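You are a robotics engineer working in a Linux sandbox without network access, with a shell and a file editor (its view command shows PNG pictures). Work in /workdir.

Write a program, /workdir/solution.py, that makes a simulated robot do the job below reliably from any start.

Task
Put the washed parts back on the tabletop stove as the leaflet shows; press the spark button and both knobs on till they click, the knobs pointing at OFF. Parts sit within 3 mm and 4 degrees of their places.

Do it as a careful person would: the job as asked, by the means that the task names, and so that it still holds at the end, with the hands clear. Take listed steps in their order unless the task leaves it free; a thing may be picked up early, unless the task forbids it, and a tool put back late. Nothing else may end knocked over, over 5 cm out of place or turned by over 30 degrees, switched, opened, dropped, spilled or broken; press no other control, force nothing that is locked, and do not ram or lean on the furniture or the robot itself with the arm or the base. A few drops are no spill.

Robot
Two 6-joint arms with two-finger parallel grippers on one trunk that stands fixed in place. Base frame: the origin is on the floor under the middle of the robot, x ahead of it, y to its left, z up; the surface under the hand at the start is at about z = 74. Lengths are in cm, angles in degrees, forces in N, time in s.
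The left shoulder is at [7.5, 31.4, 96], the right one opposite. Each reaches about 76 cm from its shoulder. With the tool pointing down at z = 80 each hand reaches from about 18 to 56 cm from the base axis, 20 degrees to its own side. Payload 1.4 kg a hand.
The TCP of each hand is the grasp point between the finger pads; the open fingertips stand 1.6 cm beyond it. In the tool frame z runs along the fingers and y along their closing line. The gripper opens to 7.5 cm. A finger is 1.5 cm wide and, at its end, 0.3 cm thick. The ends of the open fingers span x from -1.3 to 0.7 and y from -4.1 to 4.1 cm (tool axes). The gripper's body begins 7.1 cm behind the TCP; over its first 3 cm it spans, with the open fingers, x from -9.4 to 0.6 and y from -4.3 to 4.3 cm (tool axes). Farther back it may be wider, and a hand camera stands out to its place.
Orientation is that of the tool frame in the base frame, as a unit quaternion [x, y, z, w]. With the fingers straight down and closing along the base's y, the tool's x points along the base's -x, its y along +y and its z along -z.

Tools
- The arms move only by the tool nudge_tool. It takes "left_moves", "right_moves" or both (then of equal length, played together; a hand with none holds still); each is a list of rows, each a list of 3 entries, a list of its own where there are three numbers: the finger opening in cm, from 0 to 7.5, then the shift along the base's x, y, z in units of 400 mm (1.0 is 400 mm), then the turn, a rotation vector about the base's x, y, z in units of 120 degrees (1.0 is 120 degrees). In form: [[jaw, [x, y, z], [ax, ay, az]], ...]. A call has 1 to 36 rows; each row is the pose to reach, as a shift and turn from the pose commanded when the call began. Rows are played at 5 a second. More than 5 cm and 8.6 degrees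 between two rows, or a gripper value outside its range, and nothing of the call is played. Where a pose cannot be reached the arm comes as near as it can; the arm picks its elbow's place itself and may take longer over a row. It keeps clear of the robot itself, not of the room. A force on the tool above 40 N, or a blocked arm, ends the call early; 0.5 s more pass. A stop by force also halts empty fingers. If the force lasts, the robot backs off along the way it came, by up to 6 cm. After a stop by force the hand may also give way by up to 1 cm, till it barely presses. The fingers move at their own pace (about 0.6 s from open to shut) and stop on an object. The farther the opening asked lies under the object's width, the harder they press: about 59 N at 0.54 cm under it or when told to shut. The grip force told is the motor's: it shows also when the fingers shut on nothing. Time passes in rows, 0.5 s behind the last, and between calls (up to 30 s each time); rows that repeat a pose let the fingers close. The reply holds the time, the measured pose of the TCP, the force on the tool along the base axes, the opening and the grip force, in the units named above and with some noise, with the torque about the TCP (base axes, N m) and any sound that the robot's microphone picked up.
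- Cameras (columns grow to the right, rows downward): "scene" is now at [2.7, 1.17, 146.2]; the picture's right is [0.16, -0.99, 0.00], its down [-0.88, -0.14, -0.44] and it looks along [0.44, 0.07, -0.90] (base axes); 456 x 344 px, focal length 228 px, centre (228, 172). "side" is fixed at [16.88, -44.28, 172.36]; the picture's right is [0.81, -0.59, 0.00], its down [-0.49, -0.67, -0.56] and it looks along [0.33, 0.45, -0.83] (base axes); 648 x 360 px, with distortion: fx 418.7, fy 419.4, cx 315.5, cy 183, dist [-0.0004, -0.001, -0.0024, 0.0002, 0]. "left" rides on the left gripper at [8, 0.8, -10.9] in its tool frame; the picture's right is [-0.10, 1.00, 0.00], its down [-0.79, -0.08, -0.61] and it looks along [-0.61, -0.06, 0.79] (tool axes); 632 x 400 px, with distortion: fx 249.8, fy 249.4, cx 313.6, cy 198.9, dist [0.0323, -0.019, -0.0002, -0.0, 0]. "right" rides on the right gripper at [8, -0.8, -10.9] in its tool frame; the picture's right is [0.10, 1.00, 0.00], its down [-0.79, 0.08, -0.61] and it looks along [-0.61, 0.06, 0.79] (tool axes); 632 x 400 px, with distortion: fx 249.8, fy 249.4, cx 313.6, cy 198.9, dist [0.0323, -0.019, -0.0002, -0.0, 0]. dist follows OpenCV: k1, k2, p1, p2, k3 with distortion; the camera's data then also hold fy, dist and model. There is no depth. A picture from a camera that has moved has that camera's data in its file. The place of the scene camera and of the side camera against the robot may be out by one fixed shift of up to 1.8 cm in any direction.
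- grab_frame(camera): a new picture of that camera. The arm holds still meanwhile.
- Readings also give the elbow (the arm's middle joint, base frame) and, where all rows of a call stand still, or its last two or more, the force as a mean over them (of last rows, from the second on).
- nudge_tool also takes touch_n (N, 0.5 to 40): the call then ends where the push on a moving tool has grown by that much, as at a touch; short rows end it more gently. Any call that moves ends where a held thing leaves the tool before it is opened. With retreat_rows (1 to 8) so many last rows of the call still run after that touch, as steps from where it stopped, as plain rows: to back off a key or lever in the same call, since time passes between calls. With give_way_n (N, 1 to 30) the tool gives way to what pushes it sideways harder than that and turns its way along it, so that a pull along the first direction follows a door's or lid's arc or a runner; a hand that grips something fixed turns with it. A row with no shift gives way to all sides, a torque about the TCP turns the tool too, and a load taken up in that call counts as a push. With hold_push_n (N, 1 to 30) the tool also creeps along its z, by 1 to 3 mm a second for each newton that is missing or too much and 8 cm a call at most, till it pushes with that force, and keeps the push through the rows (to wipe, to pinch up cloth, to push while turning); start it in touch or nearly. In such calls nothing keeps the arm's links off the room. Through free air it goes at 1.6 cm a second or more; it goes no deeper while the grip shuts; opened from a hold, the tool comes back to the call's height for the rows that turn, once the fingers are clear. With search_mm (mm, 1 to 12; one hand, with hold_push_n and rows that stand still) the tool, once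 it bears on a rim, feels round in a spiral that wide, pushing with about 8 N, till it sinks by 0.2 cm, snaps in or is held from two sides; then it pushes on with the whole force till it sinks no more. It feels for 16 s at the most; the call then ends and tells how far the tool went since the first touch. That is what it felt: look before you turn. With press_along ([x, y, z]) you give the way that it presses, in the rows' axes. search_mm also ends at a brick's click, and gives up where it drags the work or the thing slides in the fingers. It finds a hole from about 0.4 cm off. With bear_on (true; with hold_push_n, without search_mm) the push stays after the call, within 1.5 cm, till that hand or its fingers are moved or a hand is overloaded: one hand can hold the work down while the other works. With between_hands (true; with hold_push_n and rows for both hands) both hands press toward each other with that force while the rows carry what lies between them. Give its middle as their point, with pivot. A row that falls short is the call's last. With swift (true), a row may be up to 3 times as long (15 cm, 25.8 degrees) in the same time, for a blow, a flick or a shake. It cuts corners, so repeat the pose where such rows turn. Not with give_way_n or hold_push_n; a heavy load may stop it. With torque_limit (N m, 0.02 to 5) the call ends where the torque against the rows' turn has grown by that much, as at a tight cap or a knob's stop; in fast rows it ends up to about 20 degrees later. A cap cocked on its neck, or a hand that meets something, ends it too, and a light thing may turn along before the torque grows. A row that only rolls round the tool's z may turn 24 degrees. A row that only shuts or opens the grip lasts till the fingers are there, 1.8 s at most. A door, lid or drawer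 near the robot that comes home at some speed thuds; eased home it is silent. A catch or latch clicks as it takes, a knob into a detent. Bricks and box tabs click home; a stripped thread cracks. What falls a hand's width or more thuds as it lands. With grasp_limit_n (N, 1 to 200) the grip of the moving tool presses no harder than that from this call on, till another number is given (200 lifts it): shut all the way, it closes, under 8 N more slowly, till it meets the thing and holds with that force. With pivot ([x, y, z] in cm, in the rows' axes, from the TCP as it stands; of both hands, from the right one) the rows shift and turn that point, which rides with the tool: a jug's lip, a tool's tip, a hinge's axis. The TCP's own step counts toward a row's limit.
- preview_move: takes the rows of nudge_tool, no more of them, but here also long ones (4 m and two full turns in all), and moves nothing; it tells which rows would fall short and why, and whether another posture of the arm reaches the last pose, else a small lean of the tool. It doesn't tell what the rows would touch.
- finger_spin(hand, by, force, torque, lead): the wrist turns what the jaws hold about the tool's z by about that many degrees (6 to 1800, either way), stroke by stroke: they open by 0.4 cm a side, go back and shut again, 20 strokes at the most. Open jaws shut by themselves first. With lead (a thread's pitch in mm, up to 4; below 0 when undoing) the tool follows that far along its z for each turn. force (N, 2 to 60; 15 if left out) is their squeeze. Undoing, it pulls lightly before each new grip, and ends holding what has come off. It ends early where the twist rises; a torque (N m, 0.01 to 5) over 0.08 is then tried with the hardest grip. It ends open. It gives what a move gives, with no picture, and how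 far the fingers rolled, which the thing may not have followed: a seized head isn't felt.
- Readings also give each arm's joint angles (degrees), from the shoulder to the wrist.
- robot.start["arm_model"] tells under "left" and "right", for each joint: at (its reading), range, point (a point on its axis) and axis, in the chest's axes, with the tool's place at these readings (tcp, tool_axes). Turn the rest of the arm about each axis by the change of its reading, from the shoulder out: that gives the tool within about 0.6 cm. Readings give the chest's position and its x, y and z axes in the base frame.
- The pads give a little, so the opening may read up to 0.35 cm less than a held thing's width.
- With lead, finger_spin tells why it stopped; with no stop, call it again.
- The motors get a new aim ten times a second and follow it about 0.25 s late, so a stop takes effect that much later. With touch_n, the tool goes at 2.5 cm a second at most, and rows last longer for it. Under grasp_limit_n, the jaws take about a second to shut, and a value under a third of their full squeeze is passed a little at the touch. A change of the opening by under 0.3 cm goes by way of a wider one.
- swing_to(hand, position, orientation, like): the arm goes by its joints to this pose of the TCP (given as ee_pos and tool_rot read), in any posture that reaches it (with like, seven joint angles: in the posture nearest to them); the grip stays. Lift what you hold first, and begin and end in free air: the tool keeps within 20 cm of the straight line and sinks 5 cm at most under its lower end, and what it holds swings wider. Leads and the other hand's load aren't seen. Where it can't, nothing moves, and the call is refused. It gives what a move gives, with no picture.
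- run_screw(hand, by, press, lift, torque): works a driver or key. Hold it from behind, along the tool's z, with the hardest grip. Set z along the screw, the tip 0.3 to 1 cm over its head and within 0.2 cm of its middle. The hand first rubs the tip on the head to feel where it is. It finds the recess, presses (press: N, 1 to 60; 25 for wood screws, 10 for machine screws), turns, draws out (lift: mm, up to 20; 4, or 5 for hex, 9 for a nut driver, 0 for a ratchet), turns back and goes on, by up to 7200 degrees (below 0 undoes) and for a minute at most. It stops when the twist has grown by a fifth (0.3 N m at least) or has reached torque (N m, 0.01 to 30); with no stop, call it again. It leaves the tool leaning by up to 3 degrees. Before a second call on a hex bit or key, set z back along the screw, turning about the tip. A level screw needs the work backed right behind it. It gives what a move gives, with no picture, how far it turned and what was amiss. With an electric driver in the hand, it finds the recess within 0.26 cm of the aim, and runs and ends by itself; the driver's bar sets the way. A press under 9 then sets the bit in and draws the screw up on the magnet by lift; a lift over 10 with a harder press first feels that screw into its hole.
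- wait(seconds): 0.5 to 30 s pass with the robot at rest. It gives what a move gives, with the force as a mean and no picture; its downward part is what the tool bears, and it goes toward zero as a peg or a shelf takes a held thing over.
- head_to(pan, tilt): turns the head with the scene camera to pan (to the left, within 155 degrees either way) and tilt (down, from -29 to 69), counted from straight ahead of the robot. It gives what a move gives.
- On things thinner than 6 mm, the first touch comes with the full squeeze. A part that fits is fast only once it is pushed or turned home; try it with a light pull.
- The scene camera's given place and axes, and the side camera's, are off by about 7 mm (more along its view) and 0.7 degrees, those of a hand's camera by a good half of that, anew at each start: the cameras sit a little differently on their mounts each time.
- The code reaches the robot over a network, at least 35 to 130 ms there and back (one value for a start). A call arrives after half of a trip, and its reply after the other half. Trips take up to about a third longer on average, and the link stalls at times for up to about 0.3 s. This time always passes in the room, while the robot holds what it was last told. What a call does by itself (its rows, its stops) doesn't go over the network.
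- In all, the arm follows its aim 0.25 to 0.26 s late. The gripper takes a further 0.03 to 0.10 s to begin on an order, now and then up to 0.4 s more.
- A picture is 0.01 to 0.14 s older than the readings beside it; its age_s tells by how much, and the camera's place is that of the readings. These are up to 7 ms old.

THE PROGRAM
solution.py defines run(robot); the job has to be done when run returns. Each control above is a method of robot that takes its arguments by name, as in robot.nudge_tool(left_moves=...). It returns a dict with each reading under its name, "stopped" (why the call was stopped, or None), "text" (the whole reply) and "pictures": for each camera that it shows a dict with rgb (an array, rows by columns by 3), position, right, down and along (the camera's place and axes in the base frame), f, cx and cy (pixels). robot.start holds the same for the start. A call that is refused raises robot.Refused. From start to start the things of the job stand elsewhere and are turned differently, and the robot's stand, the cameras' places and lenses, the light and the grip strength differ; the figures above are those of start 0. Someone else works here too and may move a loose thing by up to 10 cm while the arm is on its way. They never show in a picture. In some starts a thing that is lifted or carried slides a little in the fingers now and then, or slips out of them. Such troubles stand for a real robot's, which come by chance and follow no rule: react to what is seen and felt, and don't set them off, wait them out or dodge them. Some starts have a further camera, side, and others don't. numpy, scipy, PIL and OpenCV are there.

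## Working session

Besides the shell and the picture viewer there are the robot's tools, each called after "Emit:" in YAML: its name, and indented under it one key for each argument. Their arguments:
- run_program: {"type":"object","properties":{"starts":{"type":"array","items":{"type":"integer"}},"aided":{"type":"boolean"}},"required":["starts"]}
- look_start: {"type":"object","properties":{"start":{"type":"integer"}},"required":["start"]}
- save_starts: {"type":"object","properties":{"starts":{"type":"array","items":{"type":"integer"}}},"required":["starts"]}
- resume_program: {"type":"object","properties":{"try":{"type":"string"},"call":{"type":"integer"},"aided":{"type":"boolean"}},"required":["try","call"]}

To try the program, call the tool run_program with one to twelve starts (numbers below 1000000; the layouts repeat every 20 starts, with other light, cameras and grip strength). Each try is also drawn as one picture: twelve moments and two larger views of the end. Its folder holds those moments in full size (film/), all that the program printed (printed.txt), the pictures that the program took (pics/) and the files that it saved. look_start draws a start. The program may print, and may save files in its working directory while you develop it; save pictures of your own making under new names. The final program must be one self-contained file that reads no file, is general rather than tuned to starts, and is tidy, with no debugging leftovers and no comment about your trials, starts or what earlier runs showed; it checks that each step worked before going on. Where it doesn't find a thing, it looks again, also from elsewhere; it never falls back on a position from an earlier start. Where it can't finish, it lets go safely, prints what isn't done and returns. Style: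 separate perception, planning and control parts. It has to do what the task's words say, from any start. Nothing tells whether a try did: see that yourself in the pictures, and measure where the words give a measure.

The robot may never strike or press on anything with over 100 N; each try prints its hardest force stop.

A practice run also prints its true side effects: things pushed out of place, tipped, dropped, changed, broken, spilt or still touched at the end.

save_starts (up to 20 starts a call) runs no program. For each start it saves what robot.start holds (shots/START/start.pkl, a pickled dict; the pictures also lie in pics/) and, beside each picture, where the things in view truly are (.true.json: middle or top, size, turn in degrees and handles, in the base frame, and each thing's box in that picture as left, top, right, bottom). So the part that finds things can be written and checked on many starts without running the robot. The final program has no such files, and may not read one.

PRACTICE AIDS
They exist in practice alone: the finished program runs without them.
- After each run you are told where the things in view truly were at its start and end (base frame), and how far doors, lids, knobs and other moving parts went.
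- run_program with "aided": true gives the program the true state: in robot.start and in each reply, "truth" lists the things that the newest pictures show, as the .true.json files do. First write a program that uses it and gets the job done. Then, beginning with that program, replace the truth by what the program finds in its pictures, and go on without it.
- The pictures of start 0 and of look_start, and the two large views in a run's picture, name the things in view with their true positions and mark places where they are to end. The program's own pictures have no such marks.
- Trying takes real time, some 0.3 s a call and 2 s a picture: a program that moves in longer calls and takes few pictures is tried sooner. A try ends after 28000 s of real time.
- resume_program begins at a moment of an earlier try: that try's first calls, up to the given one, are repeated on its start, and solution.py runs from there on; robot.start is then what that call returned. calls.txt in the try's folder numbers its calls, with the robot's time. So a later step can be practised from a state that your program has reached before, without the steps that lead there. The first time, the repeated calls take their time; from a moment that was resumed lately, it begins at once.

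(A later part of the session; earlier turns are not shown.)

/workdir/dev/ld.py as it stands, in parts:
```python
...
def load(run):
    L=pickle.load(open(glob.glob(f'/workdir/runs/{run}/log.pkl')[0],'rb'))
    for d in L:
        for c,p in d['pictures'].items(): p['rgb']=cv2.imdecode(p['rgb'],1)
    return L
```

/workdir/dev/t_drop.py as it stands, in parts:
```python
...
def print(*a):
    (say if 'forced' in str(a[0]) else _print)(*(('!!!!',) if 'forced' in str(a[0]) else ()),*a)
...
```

```bash
cd /workdir && cat src/e_vision.py; cat dev/u3.py; cat dev/seg.sh
```

```text
# ======================================================================================
# Perception: pictures, and fitting shapes to their edges
# ======================================================================================

class View:
    """A picture with its lens, the camera's best known pose and what hides things in it."""

    def __init__(self, picture):
        self.picture, self.rgb = picture, picture['rgb']
        self.height, self.width = self.rgb.shape[:2]
        self.focal = np.array([picture['f'], picture.get('fy', picture['f'])])
        self.centre = np.array([picture['cx'], picture['cy']])
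        self.distortion = np.array(picture.get('dist', np.zeros(5)), float)
        axes = np.c_[picture['right'], picture['down'], picture['along']]
        self.stated = pose(Rotation.from_matrix(axes).as_matrix(), picture['position'])
        self.camera = self.stated
        self.screens = []    # (shape, pose in the camera's frame): the gripper

    @cached_property
    def light(self):
        """The picture in linear light, in which blur leaves an edge in its place."""
        return (255 * np.linspace(0, 1, 256) ** 2.2).astype(np.float32)[self.rgb]

    def greenness(self):
        """The same view in grey, light where green outweighs red."""
        red, green, _ = cv2.split(cv2.GaussianBlur(self.rgb.astype(np.float32), (0, 0), 0.6))
        grey = np.clip(120 + 500 * (green - red) / (green + red + 40), 90, 160).astype(np.uint8)
        view = View({**self.picture, 'rgb': np.dstack([grey] * 3)})
        view.camera, view.screens = self.camera, self.screens
        return view

    def pixels(self, points):
        """Pixels of points given in the camera's frame."""
        xy = points[..., :2] / np.maximum(points[..., 2:], 0.5)
        k1, k2, p1, p2, _ = self.distortion
        x, y = xy[..., 0], xy[..., 1]
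        r2 = np.minimum(x * x + y * y, 2.6)
        gain = 1 + r2 * (k1 + k2 * r2)
        bent = np.stack([x * gain + 2 * p1 * x * y + p2 * (r2 + 2 * x * x),
                         y * gain + 2 * p2 * x * y + p1 * (r2 + 2 * y * y)], -1)
        return bent * self.focal + self.centre

    def project(self, points):
        return self.pixels(carry(inverse(self.camera), points))

    def inside(self, pixels, border=3):
        return ((pixels > border) & (pixels < [self.width - 1 - border, self.height - 1 - border])).all(-1)

    def sample(self, pixels):
        maps = pixels.astype(np.float32).reshape(len(pixels), -1, 2)
        values = cv2.remap(self.light, maps, None, cv2.INTER_CUBIC, borderMode=cv2.BORDER_REPLICATE)
        return np.maximum(values, 0).reshape(pixels.shape[:-1] + (3,))

    def open_to(self, points, others=()):
        """Which points (camera frame) are in the picture and hidden by nothing."""
        free = self.inside(self.pixels(points)) & (points[:, 2] > 1)
        for shape, T in [*self.screens, *others]:
            if free.any():
                back = inverse(T)
                free[free] = ~shape.blocks(carry(back, points[free]), back[:3, 3])
        return free

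    def shows(self, points, others):
        """As open_to(), with the points and the other things in the base frame."""
        to_camera = inverse(self.camera)
        return self.open_to(carry(to_camera, points), [(shape, to_camera @ T) for shape, T in others])

    def tints(self, points):
        """The colours, from 0 to 1, at these points (base frame)."""
        return (self.sample(self.project(points)) / 255) ** (1 / 2.2)

    def colour(self, points, others=()):
        """The median colour at these points; not a number if most of them are hidden."""
        free = self.shows(points, others)
        return np.median(self.tints(points[free]), axis=0) + 0.03 if free.mean() >= 0.4 else np.full(3, np.nan)

    def edges_of(self, shape, T, others=()):
        """Visible edges of a shape at pose T in the camera's frame."""
        edges = shape.facing(inverse(T)[:3, 3])
        return edges.only(self.open_to(carry(T, edges.points), others))

    def trace(self, edges, T):
        """Pixels of edge points, outward normals there, and pixels of edge for each point."""
        points = carry(T, edges.points)
        pixels = self.pixels(points)
        along = (self.pixels(points + 0.01 * edges.tangent @ T[:3, :3].T) - pixels) / 0.01
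        out = self.pixels(points + 0.01 * edges.outward @ T[:3, :3].T) - pixels
        normal = unit(along)[:, ::-1] * [1, -1]
        normal *= np.where((normal * out).sum(1) < 0, -1, 1)[:, None]
        return pixels, normal, np.linalg.norm(along, axis=1) * edges.length

    def contrast(self, pixels, normal, tone, offsets):
        """Edge strength at evenly spaced offsets along the normals: absolute and relative."""
        step = offsets[1] - offsets[0]
        half = max(1, round(0.7 / step))
        wide = np.r_[offsets[0] + step * np.arange(-half, 0), offsets,
                     offsets[-1] + step * np.arange(1, half + 1)]
        line = pixels[:, None] + wide[:, None] * normal[:, None]
        aside = 1.2 * (normal[:, ::-1] * [1, -1])[:, None]
        colour = (self.sample(line) + self.sample(line + aside) + self.sample(line - aside)) / 3
        change = (colour[:, 2 * half:] - colour[:, :-2 * half]) / (2 * half * step)
        grey = change.mean(2)
        hue = change - grey[..., None]
        strength = np.sqrt(np.where(grey * tone[:, None] > 0, 0.25 * grey, grey) ** 2 + 2 * dot(hue, hue))
        return strength, strength / (2.2 * (colour[:, half:-half].mean(2) + 3.5))

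    def match(self, pixels, normal, tone, reach):
        """Offset of the picture's edge from each point along its normal, and its clarity.

        A slope that goes on for 3 pixels on both sides is the border of a shadow and doesn't count.
        """
        step = 0.5 if reach < 5 else 1.0
        far, wide = round(3 / step), np.arange(-reach - 3, reach + 3 + step / 2, step)
        strength, relative = self.contrast(pixels, normal, tone, wide)
        offsets = wide[far:-far]
        far_before, before, here, after, far_after = (strength[:, far + i:len(wide) - far + i]
                                                      for i in (-far, -1, 0, 1, far))
        sharpness = np.clip((0.7 - np.minimum(far_before, far_after) / (here + 1e-6)) / 0.3, 0, 1)
        clarity = np.where((here >= before) & (here > after), sharpness * clearness(relative[:, far:-far]), 0)
        merit = clarity * here ** 0.3 * np.exp(-0.7 * (offsets / reach) ** 2)
        at = np.arange(len(pixels)), merit.argmax(1)
        bend = np.minimum(before[at] - 2 * here[at] + after[at], -1e-6)
        fine = np.clip(0.5 * (before[at] - after[at]) / bend, -0.5, 0.5)
        return offsets[at[1]] + step * fine, clarity[at]

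    @cached_property
    def edge_map(self):
        """For each pixel: its edge as a doubled angle, scaled by clearness, and the grey slope."""
        smooth = cv2.GaussianBlur(self.rgb.astype(np.float32), (0, 0), 1.2)
        gx, gy = (cv2.Sobel(smooth, -1, *order) / 8 for order in ((1, 0), (0, 1)))
        grey_x, grey_y = gx.mean(2), gy.mean(2)
        gx, gy = (np.dstack([grey, 1.4 * (g - grey[..., None])]) for g, grey in ((gx, grey_x), (gy, grey_y)))
        doubled = np.dstack([dot(gx, gx) - dot(gy, gy), 2 * dot(gx, gy)])
        relative = np.linalg.norm(doubled, axis=2) ** 0.5 / (smooth.mean(2) + 30)
        return np.dstack([unit(doubled) * clearness(1.3 * relative)[..., None], grey_x, grey_y]).astype(np.float32)

    def agreement(self, pixels, normal, tone):
        """From 0 to 1: how well the picture bears out edges at these pixels (trials x points)."""
        found = cv2.remap(self.edge_map, pixels.astype(np.float32), None, cv2.INTER_NEAREST)
        nx, ny = normal.T.astype(np.float32)
        aligned = np.maximum(found[..., 0] * (nx * nx - ny * ny) + found[..., 1] * (2 * nx * ny), 0)
        return np.where((found[..., 2] * nx + found[..., 3] * ny) * tone > 0, 0.2 * aligned, aligned)

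    def find_mark(self, T, mark, others=()):
        """The middle of a printed mark (x, y, half sizes) on the plane z = 0 of frame T."""
        x, y, half_x, half_y = mark
        xs, ys = np.meshgrid(x + np.linspace(-half_x, half_x, 24), y + np.linspace(-half_y, half_y, 56),
                             indexing='ij')
        grid = carry(T, np.stack([xs, ys, np.zeros_like(xs)], -1))
        if not self.open_to(grid[[0, 12, -1]][:, [0, 14, 28, 42, -1]].reshape(-1, 3), others).all():
            return None
        patch = self.sample(self.pixels(grid))[..., 1]
        paper = np.linspace(patch[:2].mean(0), patch[-2:].mean(0), 24)
        ink = np.clip(1 - patch / (paper + 1), 0, 1)
        if ink.max() < 0.22 or ink[:, [0, -1]].max() > 0.35 * ink.max():
            return None
        ink = np.clip(ink - 0.1 * ink.max(), 0, None)
        return self.pixels((grid * ink[..., None]).sum((0, 1)) / ink.sum())


def clearness(relative):
    """From 0 for grain to 1 for a plain edge."""
    return relative ** 2 / (relative ** 2 + 0.03 ** 2)


@dataclass
class Fit:
    pose: np.ndarray          # of the shape, in the base frame
    covariance: np.ndarray    # of that pose, as for displaced()
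    information: np.ndarray   # what the picture alone tells about it
    support: float            # share of the visible edges that the picture bears out
    seen: float               # pixels of visible edge


def fit_pose(view, bodies, guess, sigma, reaches=(6, 4, 2.5, 2, 2), others=(), start=None):
    """Fit rigidly joined bodies [(shape, pose in the joint frame)] to the picture.

    `guess` is the expected pose of the joint frame, `sigma` its spread (or covariance), and
    `others` are further (shape, pose) in the base frame that may stand in the way.
    """
    prior = np.linalg.inv(sigma) if np.ndim(sigma) == 2 else np.diag(np.asarray(sigma) ** -2.0)
    to_camera = inverse(view.camera)
    screens = [(shape, to_camera @ T) for shape, T in others]
    T = guess if start is None else start
    information, support, seen = np.zeros((6, 6)), 0.0, 0.0
    for reach in reaches:
        rows = measure_edges(view, bodies, to_camera @ T, screens, reach)
        if rows is None:
            return Fit(T, np.linalg.inv(prior), np.zeros((6, 6)), 0.0, 0.0)
        points, normal, target, weight, clarity = rows
        for _ in range(3):
            world = carry(T, points)
            pixels = view.project(world)
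            miss = ((target - pixels) * normal).sum(1)
            slope = np.stack([((view.project(world + 0.01 * axis) - pixels) * normal).sum(1) / 0.01
                              for axis in np.eye(3)], 1)
            J = np.c_[np.cross(world - T[:3, 3], slope), slope]
            inlier = 1 / (1 + (miss / max(0.6, 0.35 * reach)) ** 2) ** 2
            w = weight * clarity * inlier / 0.5 ** 2
            information = J.T @ (J * w[:, None])
            T = displaced(T, np.linalg.solve(information + prior,
                                             J.T @ (w * miss) - prior @ displacement(T, guess)))
        seen = 8 * weight.sum()
        support = (weight * clarity / (1 + (miss / 1.2) ** 4)).sum() / weight.sum()
    return Fit(T, np.linalg.inv(information + prior), information, float(support), float(seen))


def measure_edges(view, bodies, T, screens, reach):
    """Where the picture shows the bodies' edges and marks; T and screens in the camera's frame."""
    placed = [(shape, T @ local) for shape, local in bodies]
    rows = []
    for i, (shape, local) in enumerate(bodies):
        others = placed[:i] + placed[i + 1:] + screens
        edges = view.edges_of(shape, placed[i][1], others)
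        if len(edges.points):
            pixels, normal, extent = view.trace(edges, placed[i][1])
            offset, clarity = view.match(pixels, normal, edges.tone, reach)
            rows.append((carry(local, edges.points), normal, pixels + offset[:, None] * normal,
                         edges.weight * np.minimum(extent / 8, 1), clarity))
        for mark in shape.marks if reach < 5 else ():
            found = view.find_mark(placed[i][1], mark, others)
            if found is not None:
                rows.append((carry(local, [[*mark[:2], 0]] * 2), np.eye(2), np.array([found] * 2),
                             np.full(2, 3.0), np.ones(2)))
    return [np.concatenate(column) for column in zip(*rows)] if rows else None


def outline_of(view, bodies, T, others, count):
    """Some visible edge points of bodies at T: in their joint frame, with normals and tones."""
    to_camera = inverse(view.camera)
    placed = [(shape, to_camera @ T @ local) for shape, local in bodies]
    screens = [(shape, to_camera @ where) for shape, where in others]
    rows = []
    for i, (shape, local) in enumerate(bodies):
        edges = view.edges_of(shape, placed[i][1], placed[:i] + placed[i + 1:] + screens)
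        _, normal, extent = view.trace(edges, placed[i][1])
        rows.append((carry(local, edges.points), normal, edges.tone, edges.weight * extent))
    points, normal, tone, weight = (np.concatenate(column) for column in zip(*rows))
    if weight.sum() < 12:
        return None
    chosen = np.searchsorted(np.cumsum(weight), (np.arange(count) + 0.5) / count * weight.sum())
    return points[chosen], normal[chosen], tone[chosen]


def search_pose(view, bodies, guess, sigma, others=(), tries=3):
    """Like fit_pose(), for a guess that may be out by many pixels."""
    covariance = sigma if np.ndim(sigma) == 2 else np.diag(np.asarray(sigma) ** 2)
    outline = outline_of(view, bodies, guess, others, 120)
    if outline is None:
        return fit_pose(view, bodies, guess, covariance, others=others)
    points, normal, tone = outline
    random = np.random.default_rng(0)
    root, to_camera = np.linalg.cholesky(covariance), inverse(view.camera)

    def rate(draws):
        steps = draws @ root.T
        turns = to_camera[:3, :3] @ Rotation.from_rotvec(steps[:, :3]).as_matrix() @ guess[:3, :3]
        seen = points @ turns.transpose(0, 2, 1) + carry(to_camera, guess[:3, 3] + steps[:, 3:])[:, None]
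        pixels = view.pixels(seen.astype(np.float32))
        return view.agreement(pixels, normal, tone).mean(1) - 0.004 * dot(draws, draws), pixels

    draws = 1.3 * random.normal(size=(3000, 6))
    for width in (0.4, 0.15):
        best = draws[np.argsort(-rate(draws)[0])[:30]]
        draws = np.vstack([best, np.repeat(best, 40, 0) + width * random.normal(size=(1200, 6))])
    merit, pixels = rate(draws)
    fits = []
    while len(fits) < tries and merit.max() > 0 and not any(fit.support > 0.85 for fit in fits):
        i = merit.argmax()
        merit[np.linalg.norm(pixels - pixels[i], axis=2).mean(1) < 3] = 0
        fits.append(fit_pose(view, bodies, guess, covariance, (6, 4, 2.5, 2, 2), others,
                             displaced(guess, root @ draws[i])))
    fits.append(fit_pose(view, bodies, guess, covariance, others=others))
    return max(fits, key=lambda fit: fit.support * min(fit.seen / 30, 1))
"""samples of discs either way up, from aided dev logs"""
exec(open('/workdir/dev/ba.py').read()); exec(open('/workdir/dev/aid.py').read())
def samples(runs,far=30):
    for run in runs:
        L=pickle.load(open(f'runs/{run}/log.pkl','rb')); sc=Scene(); seed(sc,L[0]['truth'],False); TS=sc.stove
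        for k,d in enumerate(L):
            n=d.get('note')
            if not n or not d.get('truth'): continue
            v=None
            for t in d['truth']:
                kind=BYNAME.get(t['name'])
                if not kind or not kind.reverse or 12<t['tilt']<168: continue
                if min(abs(t['foot_top_z'][0]-z) for z in (74,74.6,80.6))>.15: continue
                up=t['tilt']<90; T=n['stove']@inverse(TS)@upright(*t['centre'][:2],t['centre'][2]-kind.height/2)
                ray=T[:3,3]-n['camera'][:3,3]; dist=np.linalg.norm(ray)
                if dist>far: continue
                if v is None:
                    p=dict(d['pictures'][n['hand']]); p['rgb']=cv2.imdecode(p['rgb'],1); v=View(p); v.camera=n['camera']; v.screens=[(gripper_shape(n['hand'],n['width']),inverse(n['mount']))]
                others=[(STOVE,n['stove'])]+[(BYNAME[a.replace('upturned ','')].shape,P) for a,P,_ in n['things'] if kind.name not in a]
                C=inverse(v.camera)
                if v.open_to(carry(C@T,circle(kind.radius,kind.height)),[(s,C@P) for s,P in others]).mean()<.8: continue
                yield dict(run=run,k=k,kind=kind,up=up,T=T,view=v,others=others,dist=dist,elev=np.degrees(np.arcsin(-ray[2]/dist)),tilt=min(t['tilt'],180-t['tilt']),tracked=any(kind.name in f[0] for f in n['fits']))
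def crop(s,size=160,gamma=.6):
    v=s['view']; u=v.project(s['T'][:3,3]+[0,0,.7]); h=250*4.2/carry(inverse(v.camera),s['T'][:3,3])[2]
    M=np.array([[-2*h/size,0,u[0]+h],[0,-2*h/size,u[1]+h]])
    return cv2.warpAffine((255*(v.rgb[...,::-1]/255)**gamma).astype('u1'),M,(size,size),flags=cv2.INTER_CUBIC|cv2.WARP_INVERSE_MAP)
awk -v a=$2 -v b=$3 '{if(match($0,/(pic|call) [0-9]+/)){split(substr($0,RSTART,RLENGTH),x," ");k=x[2]+0} if(k>=a&&k<=b)print}' /workdir/runs/$1/dev.txt | sed 's/stopped: stopped in row \([0-9]*\).*the force on the tool changed by as much as.*heard/TOUCH \1/; s/stopped: None heard None//; s/, .press_along.: .0, 0, -1.//' | awk '/^   pic /{if(p)print p; p=$1" "$2" "$4" "$6; if($NF=="DISAGREE")p=p" DIS"; next} /^     trk/{sub(/^ +trk/,""); print p" |"$0; p=""; next} {if(p)print p; p=""; print}' | cut -c1-175
```

```bash
cd /workdir && cat src/h_control.py; cat dev/rec.py; cat dev/u9.py
```

```text
# ======================================================================================
# Control: moving the arms
# ======================================================================================

PARKED = {'left': pose(pointing(0), (25, 48, 99)), 'right': pose(pointing(0), (25, -48, 99))}


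class Driver:
    """Moves the hands to true poses and keeps what is known of them up to date."""

    ROWS = 20    # in one call

    def __init__(self, robot, scene):
        self.robot, self.scene = robot, scene
        self.hands = [Hand(name, robot.start, self.picture(name)) for name in HANDS]
        self.active = self.hands[0]
        self.trail = []     # where the tool has been since it last showed its load
        self.sounds = []

    def picture(self, camera):
        return self.robot.grab_frame(camera=camera)['pictures'][camera]

    def play(self, hand, readings, **guards):
        """Run through poses as the arm reads them; tells whether it came to their end."""
        readings = paced(hand, readings)
        for first in range(0, len(readings), self.ROWS):
            batch = readings[first:first + self.ROWS]
            moves = [displacement(T, hand.aim) for T in batch]
            rows = [[hand.jaw, (move[3:] / 40).tolist(), (np.degrees(move[:3]) / 120).tolist()] for move in moves]
            try:
                reply = self.robot.nudge_tool(**{f'{hand.name}_moves': rows}, **guards)
            except self.robot.Refused as refusal:
                raise Mishap(f'a move was refused: {refusal}') from None
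            for each in self.hands:
                each.note(reply)
            self.sounds.append(str(reply.get('heard')))
            led, lag = reply['stopped'] or 'hold_push_n' in guards, stride(batch[-1], hand.error.reading)
            hand.aim = between(batch[-1], hand.error.reading, [1.0 if led else 0.35 / max(lag, 1)])[0]
            reached = np.argmin([stride(T, hand.error.reading) for T in batch])
            self.trail = self.trail[-4:] + [T[:3, 3] for T in batch[:reached + 1]]
            if hand.part and (hand.width < 0.25 * hand.part.kind.width or 'left the tool' in str(reply['stopped'])):
                raise Slip(f'the {hand.part.kind.name} has slipped from the fingers')
            if reply['stopped'] or lag > 3:
                return False
        return True

    def glide(self, hand, end, pace=2.0, **guards):
        """Go straight to a pose, `pace` cm a row."""
        start, end = hand.aim, hand.error.reading_for(end)
        return self.play(hand, between(start, end, steps(0, 1, pace / (stride(start, end) + 1e-3))[1:]), **guards)

    def settle(self, hand, end, tolerance=0.12, **guards):
        """Go to a nearby pose, and go on correcting till the arm has truly come there."""
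        for _ in range(4):
            if stride(hand.tool, end) < tolerance or not self.glide(hand, end, **guards):
                break

    def travel(self, hand, end):
        """Go to a pose by a free way, with the other hand out of it."""
        if hand is not self.active:
            self.park(self.active)
            self.active = hand
        rows = []
        for leg in route(self.scene, hand, end):
            way = np.r_[0, np.cumsum([stride(a, b) for a, b in zip(leg, leg[1:])])]
            if way[-1] > 0.2:
                at = np.interp(steps(0, way[-1], 2.4)[1:], way, np.arange(len(leg)) * (1 - 1e-9))
                rows += rows[-1:] + [between(leg[int(i)], leg[int(i) + 1], [i % 1])[0] for i in at]
        if not self.play(hand, hand.error.reading_for(np.array(rows or [end]))) or stride(hand.tool, end) > 1.5:
            hand.balked.append(end)
            raise Mishap(f'the {hand.name} hand did not get through')

    def park(self, hand):
        if stride(hand.tool, PARKED[hand.name]) > 5:
            self.travel(hand, PARKED[hand.name])

    def set_jaws(self, hand, opening):
        hand.jaw = opening
        self.play(hand, [hand.aim] * 3)

    def press(self, hand, force, slide=(0, 0, 0), **search):
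        """Push straight down, and meanwhile slide sideways by so much."""
        readings = shifted(hand.aim, np.outer([0, 0, 0.33, 0.67, 1, 1, 1], slide))
        self.play(hand, readings, hold_push_n=force, press_along=[0, 0, -1], **search)

    def rise(self, hand, height):
        """Go up as far as the arm can, and a little inward if it is too straight for that."""
        lift, pull = grid(steps(height, 0, 0.5), steps(0, 2, 0.1)).T
        ends = shifted(hand.tool, np.outer(lift, UP) - np.outer(pull, Posture(hand.name, hand.tool).out))
        possible = Posture(hand.name, hand.error.reading_for(ends)).possible(0.5, 0.4)
        if possible.any():
            self.glide(hand, ends[possible][(lift - 3 * pull)[possible].argmax()], 1.3)

    def clicked(self):
        return any(word in sound for sound in self.sounds for word in ('snap', 'click'))

    def look(self, hand, calibrate=False):
        """A picture from the hand, which also corrects what is known of its pose."""
        picture = self.picture(hand.name)
        if calibrate:
            hand.calibrate(picture)
        view = hand.view(picture)
        hand.sees_stove = hand.locate(view, self.scene)
        return view

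    def overlook(self, pan, tilt):
        """A picture from the head."""
        self.robot.head_to(pan=pan, tilt=tilt)
        return View(self.picture('scene'))


import pickle,time,traceback,builtins
OUT=open('dev.txt','w',buffering=1)
def say(*a): builtins.print(*a,file=OUT)
def print(*a): builtins.print('[%d]'%len(REC.log),*a); say('!!!!',*a)
class Rec:
    def __init__(s,r):
        s.r=r; s.start=r.start; s.Refused=r.Refused; s.log=[]; s.seen=None; s.add('start',{},r.start)
    def add(s,name,kw,rep):
        d=dict(rep); d['tag']=name; d['kw']=kw
        d['pictures']={c:{k:(cv2.imencode('.png',v)[1] if k=='rgb' else v) for k,v in p.items()} for c,p in (rep.get('pictures') or {}).items()}
        s.log.append(d); s.last=rep; s.t=rep.get('t',getattr(s,'t',0))
        if name=='grab_frame': s.seen=rep.get('truth')
        if name=='nudge_tool':
            h='left' if 'left_moves' in kw else 'right'; g={k:v for k,v in kw.items() if 'moves' not in k}
            if g or rep['stopped'] or rep.get('heard'): say('   call',len(s.log)-1,h,g,'F',rep[h+'_wrist_force'],'w',rep[h+'_grip_width'],'stopped:',str(rep['stopped'])[:75],'heard',rep.get('heard'))
    def __getattr__(s,name):
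        def f(**kw):
            t=time.time(); rep=getattr(s.r,name)(**kw); s.add(name,kw,rep); s.log[-1]['wall']=(t,time.time(),time.process_time()); return rep
        return f
    def save(s): pickle.dump(s.log,open('log.pkl','wb'))
def fmt(d): return '[%4.1f %4.1f %4.1f |%5.2f %5.2f %5.2f]'%(*np.degrees(d[:3]),*d[3:])
def spy(cls,name,show):
    f=getattr(cls,name) if cls else globals()[name]
    def g(*a,**k):
        st=show(*a,**k); next(st); r=f(*a,**k)
        try: st.send(r)
        except StopIteration: pass
        return r
    if cls: setattr(cls,name,g)
    else: globals()[name]=g
_search=search_pose; FITS=[]
def search_pose(*a,**k):
    FITS.append(_search(*a,**k)); del FITS[:-3]; return FITS[-1]
def tru(part):
    c=[t for t in (REC.seen or []) if t['name']==part.kind.name]
    if not c: return ''
    t=min(c,key=lambda t:np.linalg.norm(np.array(t['centre'])-part.pose[:3,3])); return 'TRUE %s y%s t%s z%s'%(t['centre'][:2],t['yaw'],t['tilt'],t['foot_top_z'][0])
def _loc(hand,view,scene,*a,**k):
    t=hand.tool; r=yield; f=FITS[-1]
    REC.log[-1]['note']=dict(hand=hand.name,camera=view.camera,mount=hand.mount,width=hand.width,stove=scene.stove,boards=scene.boards,leaflets=scene.leaflets,fits=[],things=[(p.kind.name,p.pose,bool(p.place)) for p in scene.parts],tool=hand.tool,hold=hand.hold if hand.part else None)
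    say('   pic %d t%.0f %s loc %.2f/%d'%(len(REC.log)-1,REC.t,hand.name[0],f.support,f.seen),fmt(displacement(hand.tool,t)),'' if r else 'DISAGREE' if f.seen>300 else 'no stove')
def _trk(scene,part,view,*a,**k):
    t=part.pose; c=part.covariance; FITS.clear(); r=yield; f,g=FITS[0],FITS[-1]
    REC.log[-1].get('note',{}).get('fits',[]).append((part.kind.name,t,c,a,part.pose,f.support,g.support,g.pose))
    say('     trk %s %.2f,%.2f/%d'%(part.kind.name[-9:],f.support,g.support,f.seen),fmt(displacement(part.pose,t)),'at %.2f %.2f %.2f l%.1f y%.1f'%(*part.pose[:3,3],lean_of(part.pose),yaw_of(part.pose)),tru(part),'' if r else 'NOT THERE')
def _cal(hand,picture):
    t=hand.mount; r=yield
    say('   calib',hand.name,'sup %.2f'%FITS[-1].support,fmt(displacement(hand.mount,t)))
def _adm(scene,p):
    yield
    if p in scene.parts: say('     admit %s m%.2f at %.1f %.1f %.1f l%.0f'%(p.kind.name,p.merit,*p.pose[:3,3],lean_of(p.pose)),tru(p))
def _plan(scene,hands,part,place):
    m=yield
    say('==',place.name,m.hand.name,'cost %.1f lean %.0f'%(m.cost,180-lean_of(m.pick)),'twist %.0f'%yaw_of(m.turn),'from',part.pose[:3,3].round(1),'direct' if m.place else m.goal[:3,3].round(1))
def _drag(scene,hands,part):
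    m=yield
    T=m.goal@m.grip; say('== RAKE',m.hand.name,m.stroke.round(1),'cost %.1f tilt %.0f lean %.0f pick %.0f slack %.2f'%(m.cost,lean_of(m.goal),180-lean_of(T),180-lean_of(m.pick),Posture(m.hand.name,m.hand.error.reading_for(T)).slack))
def _swung(hand,view,scene):
    r=yield
    say('     SWUNG?',r,[round(f.support,2) for f in FITS])
def _trav(d,hand,end):
    yield
    if stride(hand.tool,end)>0.9: say('   travel miss',fmt(displacement(hand.tool,end)),'slack %.2f'%Posture(hand.name,hand.error.reading).slack)
def _mis(part,goal):
    r=yield
    say('     misfit %.2f %.2f %.1f'%r)
def _lose(s,part,pts,r):
    say('   LOSE',part.kind.name,part.pose[:3,3].round(1),r); yield
def _jaw(s,hand,o):
    yield
    say('   jaws',o,'->',hand.width)
spy(None,'plan_rake',_drag); spy(Hand,'find_swung',_swung); spy(Driver,'travel',_trav); spy(Hand,'locate',_loc); spy(Scene,'track',_trk); spy(Hand,'calibrate',_cal); spy(Scene,'admit',_adm); spy(None,'plan_move',_plan); spy(None,'misfit',_mis); spy(Lookout,'lose',_lose); spy(Driver,'set_jaws',_jaw)
_run=run
def run(robot):
    global REC
    REC=Rec(robot)
    try: _run(REC)
    except Exception: print(traceback.format_exc()[-500:])
    finally: REC.save()
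"""for each forced drop: where the part came to lie"""
exec(open('/workdir/dev/u3.py').read())
import re
ims=[];lab=[]
for run in sys.argv[1:]:
    L=pickle.load(open(f'runs/{run}/log.pkl','rb')); txt=open(f'runs/{run}/dev.txt').read().split('\n'); k=0; out=[]
    for line in txt:
        m=re.match(r'\s+(pic|call) (\d+)',line)
        if m: k=int(m[2])
        m=re.search(r'forced drop of (.*) at \[(.*)\]',line)
        if not m: continue
        p=np.array(m[2].split(),float)
        for j in range(k+2,len(L)):
            if L[j]['tag']!='grab_frame': continue
            c=[t for t in L[j].get('truth') or [] if t['name']==m[1] and np.hypot(*(t['centre']-p)[:2])<12]
            if c: t=min(c,key=lambda t:np.hypot(*(t['centre']-p)[:2])); out.append('%s@%d z%.0f>%.1f t%d'%(m[1].split()[-1][:4],k,p[2],t['foot_top_z'][0],t['tilt'])); break
        else: out.append(m[1].split()[-1]+'@%d far'%k)
    print(run[4:],' | '.join(out))
    best=None
    for j in range(len(L)-100,len(L)):
        n=L[j].get('note')
        if not n: continue
        p=dict(L[j]['pictures'][n['hand']]); q=carry(inverse(n['camera']),t['centre'])
        if q[2]>0 and abs(q[0]/q[2])<.6 and -.55<q[1]/q[2]<-.05 and (best is None or q[2]<best[0]): best=(q[2],j,p,q)
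    if best:
        _,j,p,q=best; im=cv2.imdecode(p['rgb'],1)[...,::-1]; u=q[:2]/q[2]*250+[314,199]; h=250*13/q[2]
        ims.append(cv2.warpAffine(im,np.array([[-h/200,0,u[0]+h],[0,-h/200,u[1]+h]]),(400,400),flags=cv2.INTER_CUBIC|cv2.WARP_INVERSE_MAP)); lab.append(f'{run[4:]} {j}')
mont(ims,4,'v/a.png',lab)
```

```bash
cd /workdir && sh dev/seg.sh 031_start4 885 935 | head -70; cat src/a_geometry.py | grep -A2 '^def' | grep -v '^--' | cut -c1-150 | head -90
```

```text
pic 885 l 0.85/2097 | n support 0.93,0.93/864 [ 0.0  0.0  0.0 |-0.01  0.00 -0.00] at 46.46 10.80 80.95 l0.2 y136.8 TRUE [45.8, 11.9] y-88.0 t0 z80.9 
     misfit 0.12 0.05 0.3
pic 889 l 0.86/2122 | n support 0.92,0.92/900 [ 0.0 -0.0  0.0 | 0.00  0.00 -0.00] at 46.56 10.66 81.01 l0.1 y136.3 TRUE [45.9, 11.8] y-88.0 t0 z80.9 
   jaws 2.37 -> 2.38
pic 892 l 0.82/2393 | n support 0.92,0.92/981 [ 0.2  0.0 -0.1 |-0.01 -0.08  0.05] at 46.57 10.66 80.95 l0.2 y136.3 TRUE [45.9, 11.8] y-88.0 t0 z80.9 
     misfit 0.08 0.05 0.2
== right pan support right cost 0.1 lean 0 twist 90 from [ 38.4 -40.3  74.6] direct
pic 895 r 0.00/0 | n support 0.96,0.96/1024 [-0.1  0.3  0.0 |-0.04  0.02  0.01] at 38.34 -40.27 74.63 l0.1 y42.5 TRUE [38.0, -39.1] y88.0 t0 z74.6 
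pic 897 r 0.00/0 | n support 0.97,0.97/1079 [ 0.0 -0.0  0.2 | 0.03  0.02  0.02] at 38.36 -40.25 74.65 l0.1 y42.7 TRUE [38.0, -39.1] y88.0 t0 z74.6 
   call 898 right {'touch_n': 10} F [-0.1, 0.8, 0.1] w 2.37 
pic 899 r 0.00/0 | n support 0.98,0.98/1022 [ 0.0 -0.0  0.0 | 0.02  0.01  0.00] at 38.38 -40.24 74.65 l0.0 y42.7 TRUE [38.0, -39.1] y88.0 t0 z74.6 
   jaws 0.0 -> 0.58
pic 902 r 0.00/0 | n support 0.97,0.97/944 [-0.0 -0.1 -0.2 | 0.04 -0.00  0.12] at 38.27 -40.13 76.95 l0.2 y132.6 TRUE [37.9, -39.0] y88.0 t0 z76.8 
!!!! forced drop of pan support at [ 45.9 -11.8  90.9]; trying again
   LOSE pan support [ 38.3 -40.1  77. ] 8
   jaws 2.37 -> 2.37
pic 907 r 0.83/1901
pic 909 r 0.85/4187
pic 911 r 0.72/1151 DIS
pic 914 l 0.91/1242
pic 916 l 0.88/3020
pic 918 l 0.00/0
pic 920 l 0.79/121
pic 922 l 0.87/2712
pic 926 r 0.00/0
pic 929 r 0.00/0
pic 932 r 0.82/1886
def pose(rotation=np.eye(3), position=(0.0, 0.0, 0.0)):
    """One pose, or an array of poses."""
    T = np.zeros(np.broadcast_shapes(np.shape(rotation)[:-2], np.shape(position)[:-1]) + (4, 4))
def turn(axis, degrees):
    """Rotation matrix about x (0), y (1) or z (2)."""
    c, s = np.cos(np.radians(degrees)), np.sin(np.radians(degrees))
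def upright(x, y, z, yaw=0.0):
    return pose(turn(2, yaw), (x, y, z))

def shifted(T, offset):
    return pose(T[..., :3, :3], T[..., :3, 3] + offset)

def raised(T, height):
    return shifted(T, np.multiply.outer(height, UP))

def inverse(T):
    return pose(T[:3, :3].T, -T[:3, :3].T @ T[:3, 3])

def carry(T, points):
    return np.asarray(points, float) @ T[:3, :3].T + T[:3, 3]

def from_rotvec(radians):
    return Rotation.from_rotvec(np.reshape(radians, (-1, 3))).as_matrix().reshape(np.shape(radians) + (3,))

def to_rotvec(R):
    return Rotation.from_matrix(R).as_rotvec()

def displaced(T, step):
    """T turned about its own origin (radians, outer axes) and then shifted."""
    return pose(from_rotvec(step[..., :3]) @ T[..., :3, :3], T[..., :3, 3] + step[..., 3:])
def displacement(T, origin):
    """The step that takes `origin` to T; the inverse of displaced()."""
    return np.r_[to_rotvec(T[:3, :3] @ origin[:3, :3].T), T[:3, 3] - origin[:3, 3]]
def unit(v):
    return v / np.maximum(np.linalg.norm(v, axis=-1, keepdims=True), 1e-9)

def dot(a, b):
    return (a * b).sum(-1)

def wrap(degrees, period=360.0):
    return (degrees + period / 2) % period - period / 2

def yaw_of(T):
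    return np.degrees(np.arctan2(T[1, 0] - T[0, 1], T[0, 0] + T[1, 1]))

def lean_of(T):
    return np.degrees(np.arccos(np.clip(T[2, 2], -1, 1)))

def gap_between(a, b):
    """Horizontal distance between the origins of two poses."""
    return float(np.hypot(*(a[:2, 3] - b[:2, 3])))
def level(difference):
    """The horizontal part of a difference of poses."""
    return difference[:3, 3] * [1, 1, 0]
def steps(start, end, longest):
    return np.linspace(start, end, int(np.ceil(abs(end - start) / longest)) + 1)

def grid(*axes):
    return np.stack(np.meshgrid(*axes, indexing='ij'), -1).reshape(-1, len(axes))

def circle(radius, z, count=12):
    angles = np.arange(count) * 2 * np.pi / count
    return np.c_[radius * np.cos(angles), radius * np.sin(angles), np.full(count, z)]
def spread(turn_deg, shift_cm):
    """Standard deviations of a pose: about x, y, z, then along x, y, z."""
    return np.r_[np.radians(np.broadcast_to(turn_deg, 3)), np.broadcast_to(shift_cm, 3)]
```

```bash
cd /workdir && for s in 4 6 8 11 13 14 15 16; do echo "--- $s"; grep -v "^$" runs/031_start$s/printed.txt | cut -c1-90 | sed 's/; trying again//' | tr '\n' ';' | cut -c1-1500; echo; done; cat dev/aid.py | head -40
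```

```text
--- 4
[130] the drip pan is not where it was;[208] the drip pan is not where it was;[340] the drip pan is not where it was;[449] the drip pan is not where it was;[1186] no pan support was found;[1187] Not done: right pan support, left stove knob, right stove knob, spark button.;

--- 6
[277] the drip pan is not where it was;[520] no drip pan was found;[521] Not done: right drip pan, left large burner head, right small burner head, left larg;

--- 8
[79] the drip pan is not where it was;[735] no pan support was found;[736] Not done: right pan support, left stove knob, right stove knob, spark button.;

--- 11
[286] the small flame ring has slipped from the fingers;[743] no pan support was found;[744] Not done: right pan support, left stove knob, right stove knob, spark button.;

--- 13
[338] no drip pan was found;[339] Not done: right drip pan, left large burner head, right small burner head, left larg;

--- 14
[310] no drip pan was found;[311] Not done: right drip pan, left large burner head, right small burner head, left larg;

--- 15
[298] no drip pan was found;[299] Not done: right drip pan, left large burner head, right small burner head, left larg;

--- 16
[207] the right hand did not get through;[209] the right hand did not get through;[211] the right hand did not get through;[213] the right hand did not get through;[215] the right hand did not get through;[217] the right hand did not get through;[397] the small burner cap cannot be put down as it is held;[740] no pan support was found;[741] Not done: right pan support, left stove knob, right stove knob, spark button.;

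BYNAME={k.name:k for k in KINDS}
def true_pose(t,boards=()):
    k=BYNAME[t['name']]; c=np.array(t['centre'],float); R=turn(2,t['yaw']+90+(45 if k is SUPPORT else 0))
    if t['tilt'] and boards:
        B=min(boards,key=lambda B:np.linalg.norm(B[:3,3]-c)); l=carry(inverse(B),c)[:2]; i=np.argmax(np.abs(l)-BOARD_HALF)
        out=B[:3,i]*np.sign(l[i]); R=from_rotvec(np.radians(t['tilt'])*np.cross(UP,out))@R
        return pose(R,c-R[:,2]*k.height/2)
    return pose(R,(c[0],c[1],t['foot_top_z'][0]))
def seed(sc,T,parts=True):
    st=[t for t in T if 'tabletop' in t['name']][0]
    sc.stove=upright(*st['centre'][:2],STOVE_TOP,st['yaw']+90)@upright(-.65,0,0)
    sc.boards=[upright(*t['centre'][:2],BOARD_TOP,t['yaw']+90) for t in T if 'board' in t['name']]
    sc.leaflets=[upright(sc.stove[0,3]+27,sc.stove[1,3],TABLE)@pose(turn(1,-59.5))@upright(15,0,0)]
    if parts: sc.parts=[Part(BYNAME[t['name']],true_pose(t,sc.boards),BYNAME[t['name']].doubt(1+t['tilt']/3,(.2,.2,.1))) for t in T if t['name'] in BYNAME]
```

```bash
cd /workdir && cat > dev/w1.py <<'E'
exec(open('/workdir/dev/u3.py').read())
run=sys.argv[1]; name=sys.argv[2]; L=pickle.load(open(f'runs/{run}/log.pkl','rb')); last=None
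for k in range(int(sys.argv[3]),int(sys.argv[4])):
    if k>=len(L): break
    d=L[k]
    if not d.get('note'): continue
    c=[(t['centre'],t['tilt'],t['foot_top_z']) for t in d['truth'] if t['name']==name]
    print(k,d['note']['hand'],d['note']['camera'][:3,3].round(0),c)
E
OMP_NUM_THREADS=1 python dev/w1.py 031_start4 "pan support" 903 975; sh dev/seg.sh 031_start16 200 225
```

```text
907 right [ 30. -19. 106.] [([45.9, 11.8, 83.6], 0, [80.9, 86.3]), ([44.8, -34.8, 77.3], 180, [74.6, 80.0])]
909 right [ 30.  -3. 106.] [([45.9, 11.8, 83.6], 0, [80.9, 86.3]), ([44.8, -34.8, 77.3], 180, [74.6, 80.0])]
911 right [ 37. -40. 106.] [([45.9, 11.8, 83.6], 0, [80.9, 86.3]), ([44.8, -34.8, 77.3], 180, [74.6, 80.0])]
914 left [ 34.  44. 107.] [([45.9, 11.8, 83.6], 0, [80.9, 86.3]), ([44.8, -34.8, 77.3], 180, [74.6, 80.0])]
916 left [ 42.  24. 106.] [([45.9, 11.8, 83.6], 0, [80.9, 86.3]), ([44.8, -34.8, 77.3], 180, [74.6, 80.0])]
918 left [ 47.  54. 107.] [([45.9, 11.8, 83.6], 0, [80.9, 86.3]), ([44.8, -34.8, 77.3], 180, [74.6, 80.0])]
920 left [ 55.  39. 100.] [([45.9, 11.8, 83.6], 0, [80.9, 86.3]), ([44.8, -34.8, 77.3], 180, [74.6, 80.0])]
922 left [ 39.   9. 105.] [([45.9, 11.8, 83.6], 0, [80.9, 86.3]), ([44.8, -34.8, 77.3], 180, [74.6, 80.0])]
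926 right [ 53. -26. 101.] [([45.9, 11.8, 83.6], 0, [80.9, 86.3]), ([44.8, -34.8, 77.3], 180, [74.6, 80.0])]
929 right [ 55. -52. 101.] [([45.9, 11.8, 83.6], 0, [80.9, 86.3]), ([44.8, -34.8, 77.3], 180, [74.6, 80.0])]
932 right [ 53. -10. 101.] [([45.9, 11.8, 83.6], 0, [80.9, 86.3]), ([44.8, -34.8, 77.3], 180, [74.6, 80.0])]
934 right [ 18.   5. 108.] [([45.9, 11.8, 83.6], 0, [80.9, 86.3]), ([44.8, -34.8, 77.3], 180, [74.6, 80.0])]
937 right [ 44. -52. 108.] [([45.9, 11.8, 83.6], 0, [80.9, 86.3]), ([44.8, -34.8, 77.3], 180, [74.6, 80.0])]
940 left [ 55.  54. 100.] [([45.9, 11.8, 83.6], 0, [80.9, 86.3]), ([44.8, -34.8, 77.3], 180, [74.6, 80.0])]
942 left [ 55.  30. 100.] [([45.9, 11.8, 83.6], 0, [80.9, 86.3]), ([44.8, -34.8, 77.3], 180, [74.6, 80.0])]
944 left [ 55.  38. 100.] [([45.9, 11.8, 83.6], 0, [80.9, 86.3]), ([44.8, -34.8, 77.3], 180, [74.6, 80.0])]
946 left [ 47.  54. 107.] [([45.9, 11.8, 83.6], 0, [80.9, 86.3]), ([44.8, -34.8, 77.3], 180, [74.6, 80.0])]
949 right [ 39. -44. 106.] [([45.9, 11.8, 83.6], 0, [80.9, 86.3]), ([44.8, -34.8, 77.3], 180, [74.6, 80.0])]
951 right [ 41. -16. 106.] [([45.9, 11.8, 83.6], 0, [80.9, 86.3]), ([44.8, -34.8, 77.3], 180, [74.6, 80.0])]
953 right [ 25.   3. 108.] [([45.9, 11.8, 83.6], 0, [80.9, 86.3]), ([44.8, -34.8, 77.3], 180, [74.6, 80.0])]
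955 right [ 53. -30. 100.] [([45.9, 11.8, 83.6], 0, [80.9, 86.3]), ([44.8, -34.8, 77.3], 180, [74.6, 80.0])]
957 right [ 43.   5. 101.] [([45.9, 11.8, 83.6], 0, [80.9, 86.3]), ([44.8, -34.8, 77.3], 180, [74.6, 80.0])]
959 right [ 35. -26. 108.] [([45.9, 11.8, 83.6], 0, [80.9, 86.3]), ([44.8, -34.8, 77.3], 180, [74.6, 80.0])]
962 left [22. 26. 99.] [([45.9, 11.8, 83.6], 0, [80.9, 86.3]), ([44.8, -34.8, 77.3], 180, [74.6, 80.0])]
964 left [ 44.  25. 103.] [([45.9, 11.8, 83.6], 0, [80.9, 86.3]), ([44.8, -34.8, 77.3], 180, [74.6, 80.0])]
966 left [ 34.  56. 105.] [([45.9, 11.8, 83.6], 0, [80.9, 86.3]), ([44.8, -34.8, 77.3], 180, [74.6, 80.0])]
969 right [ 55. -52. 101.] [([45.9, 11.8, 83.6], 0, [80.9, 86.3]), ([44.8, -34.8, 77.3], 180, [74.6, 80.0])]
972 right [53. -6. 99.] [([45.9, 11.8, 83.6], 0, [80.9, 86.3]), ([44.8, -34.8, 77.3], 180, [74.6, 80.0])]
974 right [ 53. -26. 101.] [([45.9, 11.8, 83.6], 0, [80.9, 86.3]), ([44.8, -34.8, 77.3], 180, [74.6, 80.0])]
pic 202 r 0.00/0 | lame ring 0.92,0.92/282 [-0.6  0.1  0.0 | 0.01 -0.12  0.05] at 73.64 -17.13 75.78 l1.2 y19.8 TRUE [73.7, -16.9] y156.0 t1 z75.6 
   call 203 right {} F [-2.9, 0.4, 0.6] w 0.01 stopped: stopped in row 7 (right hand): the held thing left the tool; the commanded  heard None
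!!!! forced drop of large flame ring at [62.6 -9.6 84.3]; trying again
   LOSE large flame ring [ 73.6 -17.1  75.8] 8
   jaws 7.5 -> 7.42
!!!! the right hand did not get through; trying again
!!!! the right hand did not get through; trying again
!!!! the right hand did not get through; trying again
!!!! the right hand did not get through; trying again
!!!! the right hand did not get through; trying again
!!!! the right hand did not get through; trying again
pic 220 r 0.87/1124
     admit large flame ring m1.55 at 73.6 -17.1 74.0 l1 TRUE [73.3, -17.0] y155.0 t0 z74.0
     admit small burner cap m1.52 at 58.0 -18.7 74.6 l0 TRUE [57.8, -18.6] y131.0 t0 z74.6
== left large flame ring right cost 11.4 lean 52 twist 20 from [ 73.6 -17.1  74. ] [42.8  3.3 80.6]
pic 222 r 0.00/0 | lame ring 0.93,0.93/402 [-0.1 -0.5  0.0 |-0.10  0.15 -0.05] at 73.47 -16.97 73.99 l0.2 y0.0 TRUE [73.3, -17.0] y155.0 t0 z74.0 
pic 224 r 0.00/0 | lame ring 0.96,0.96/315 [ 0.1 -0.2  0.0 |-0.00 -0.02 -0.03] at 73.47 -16.99 73.96 l0.2 y0.0 TRUE [73.3, -17.0] y155.0 t0 z74.0 
   call 225 right {'touch_n': 10} F [-4.4, -1.1, 0.7] w 7.42 
```

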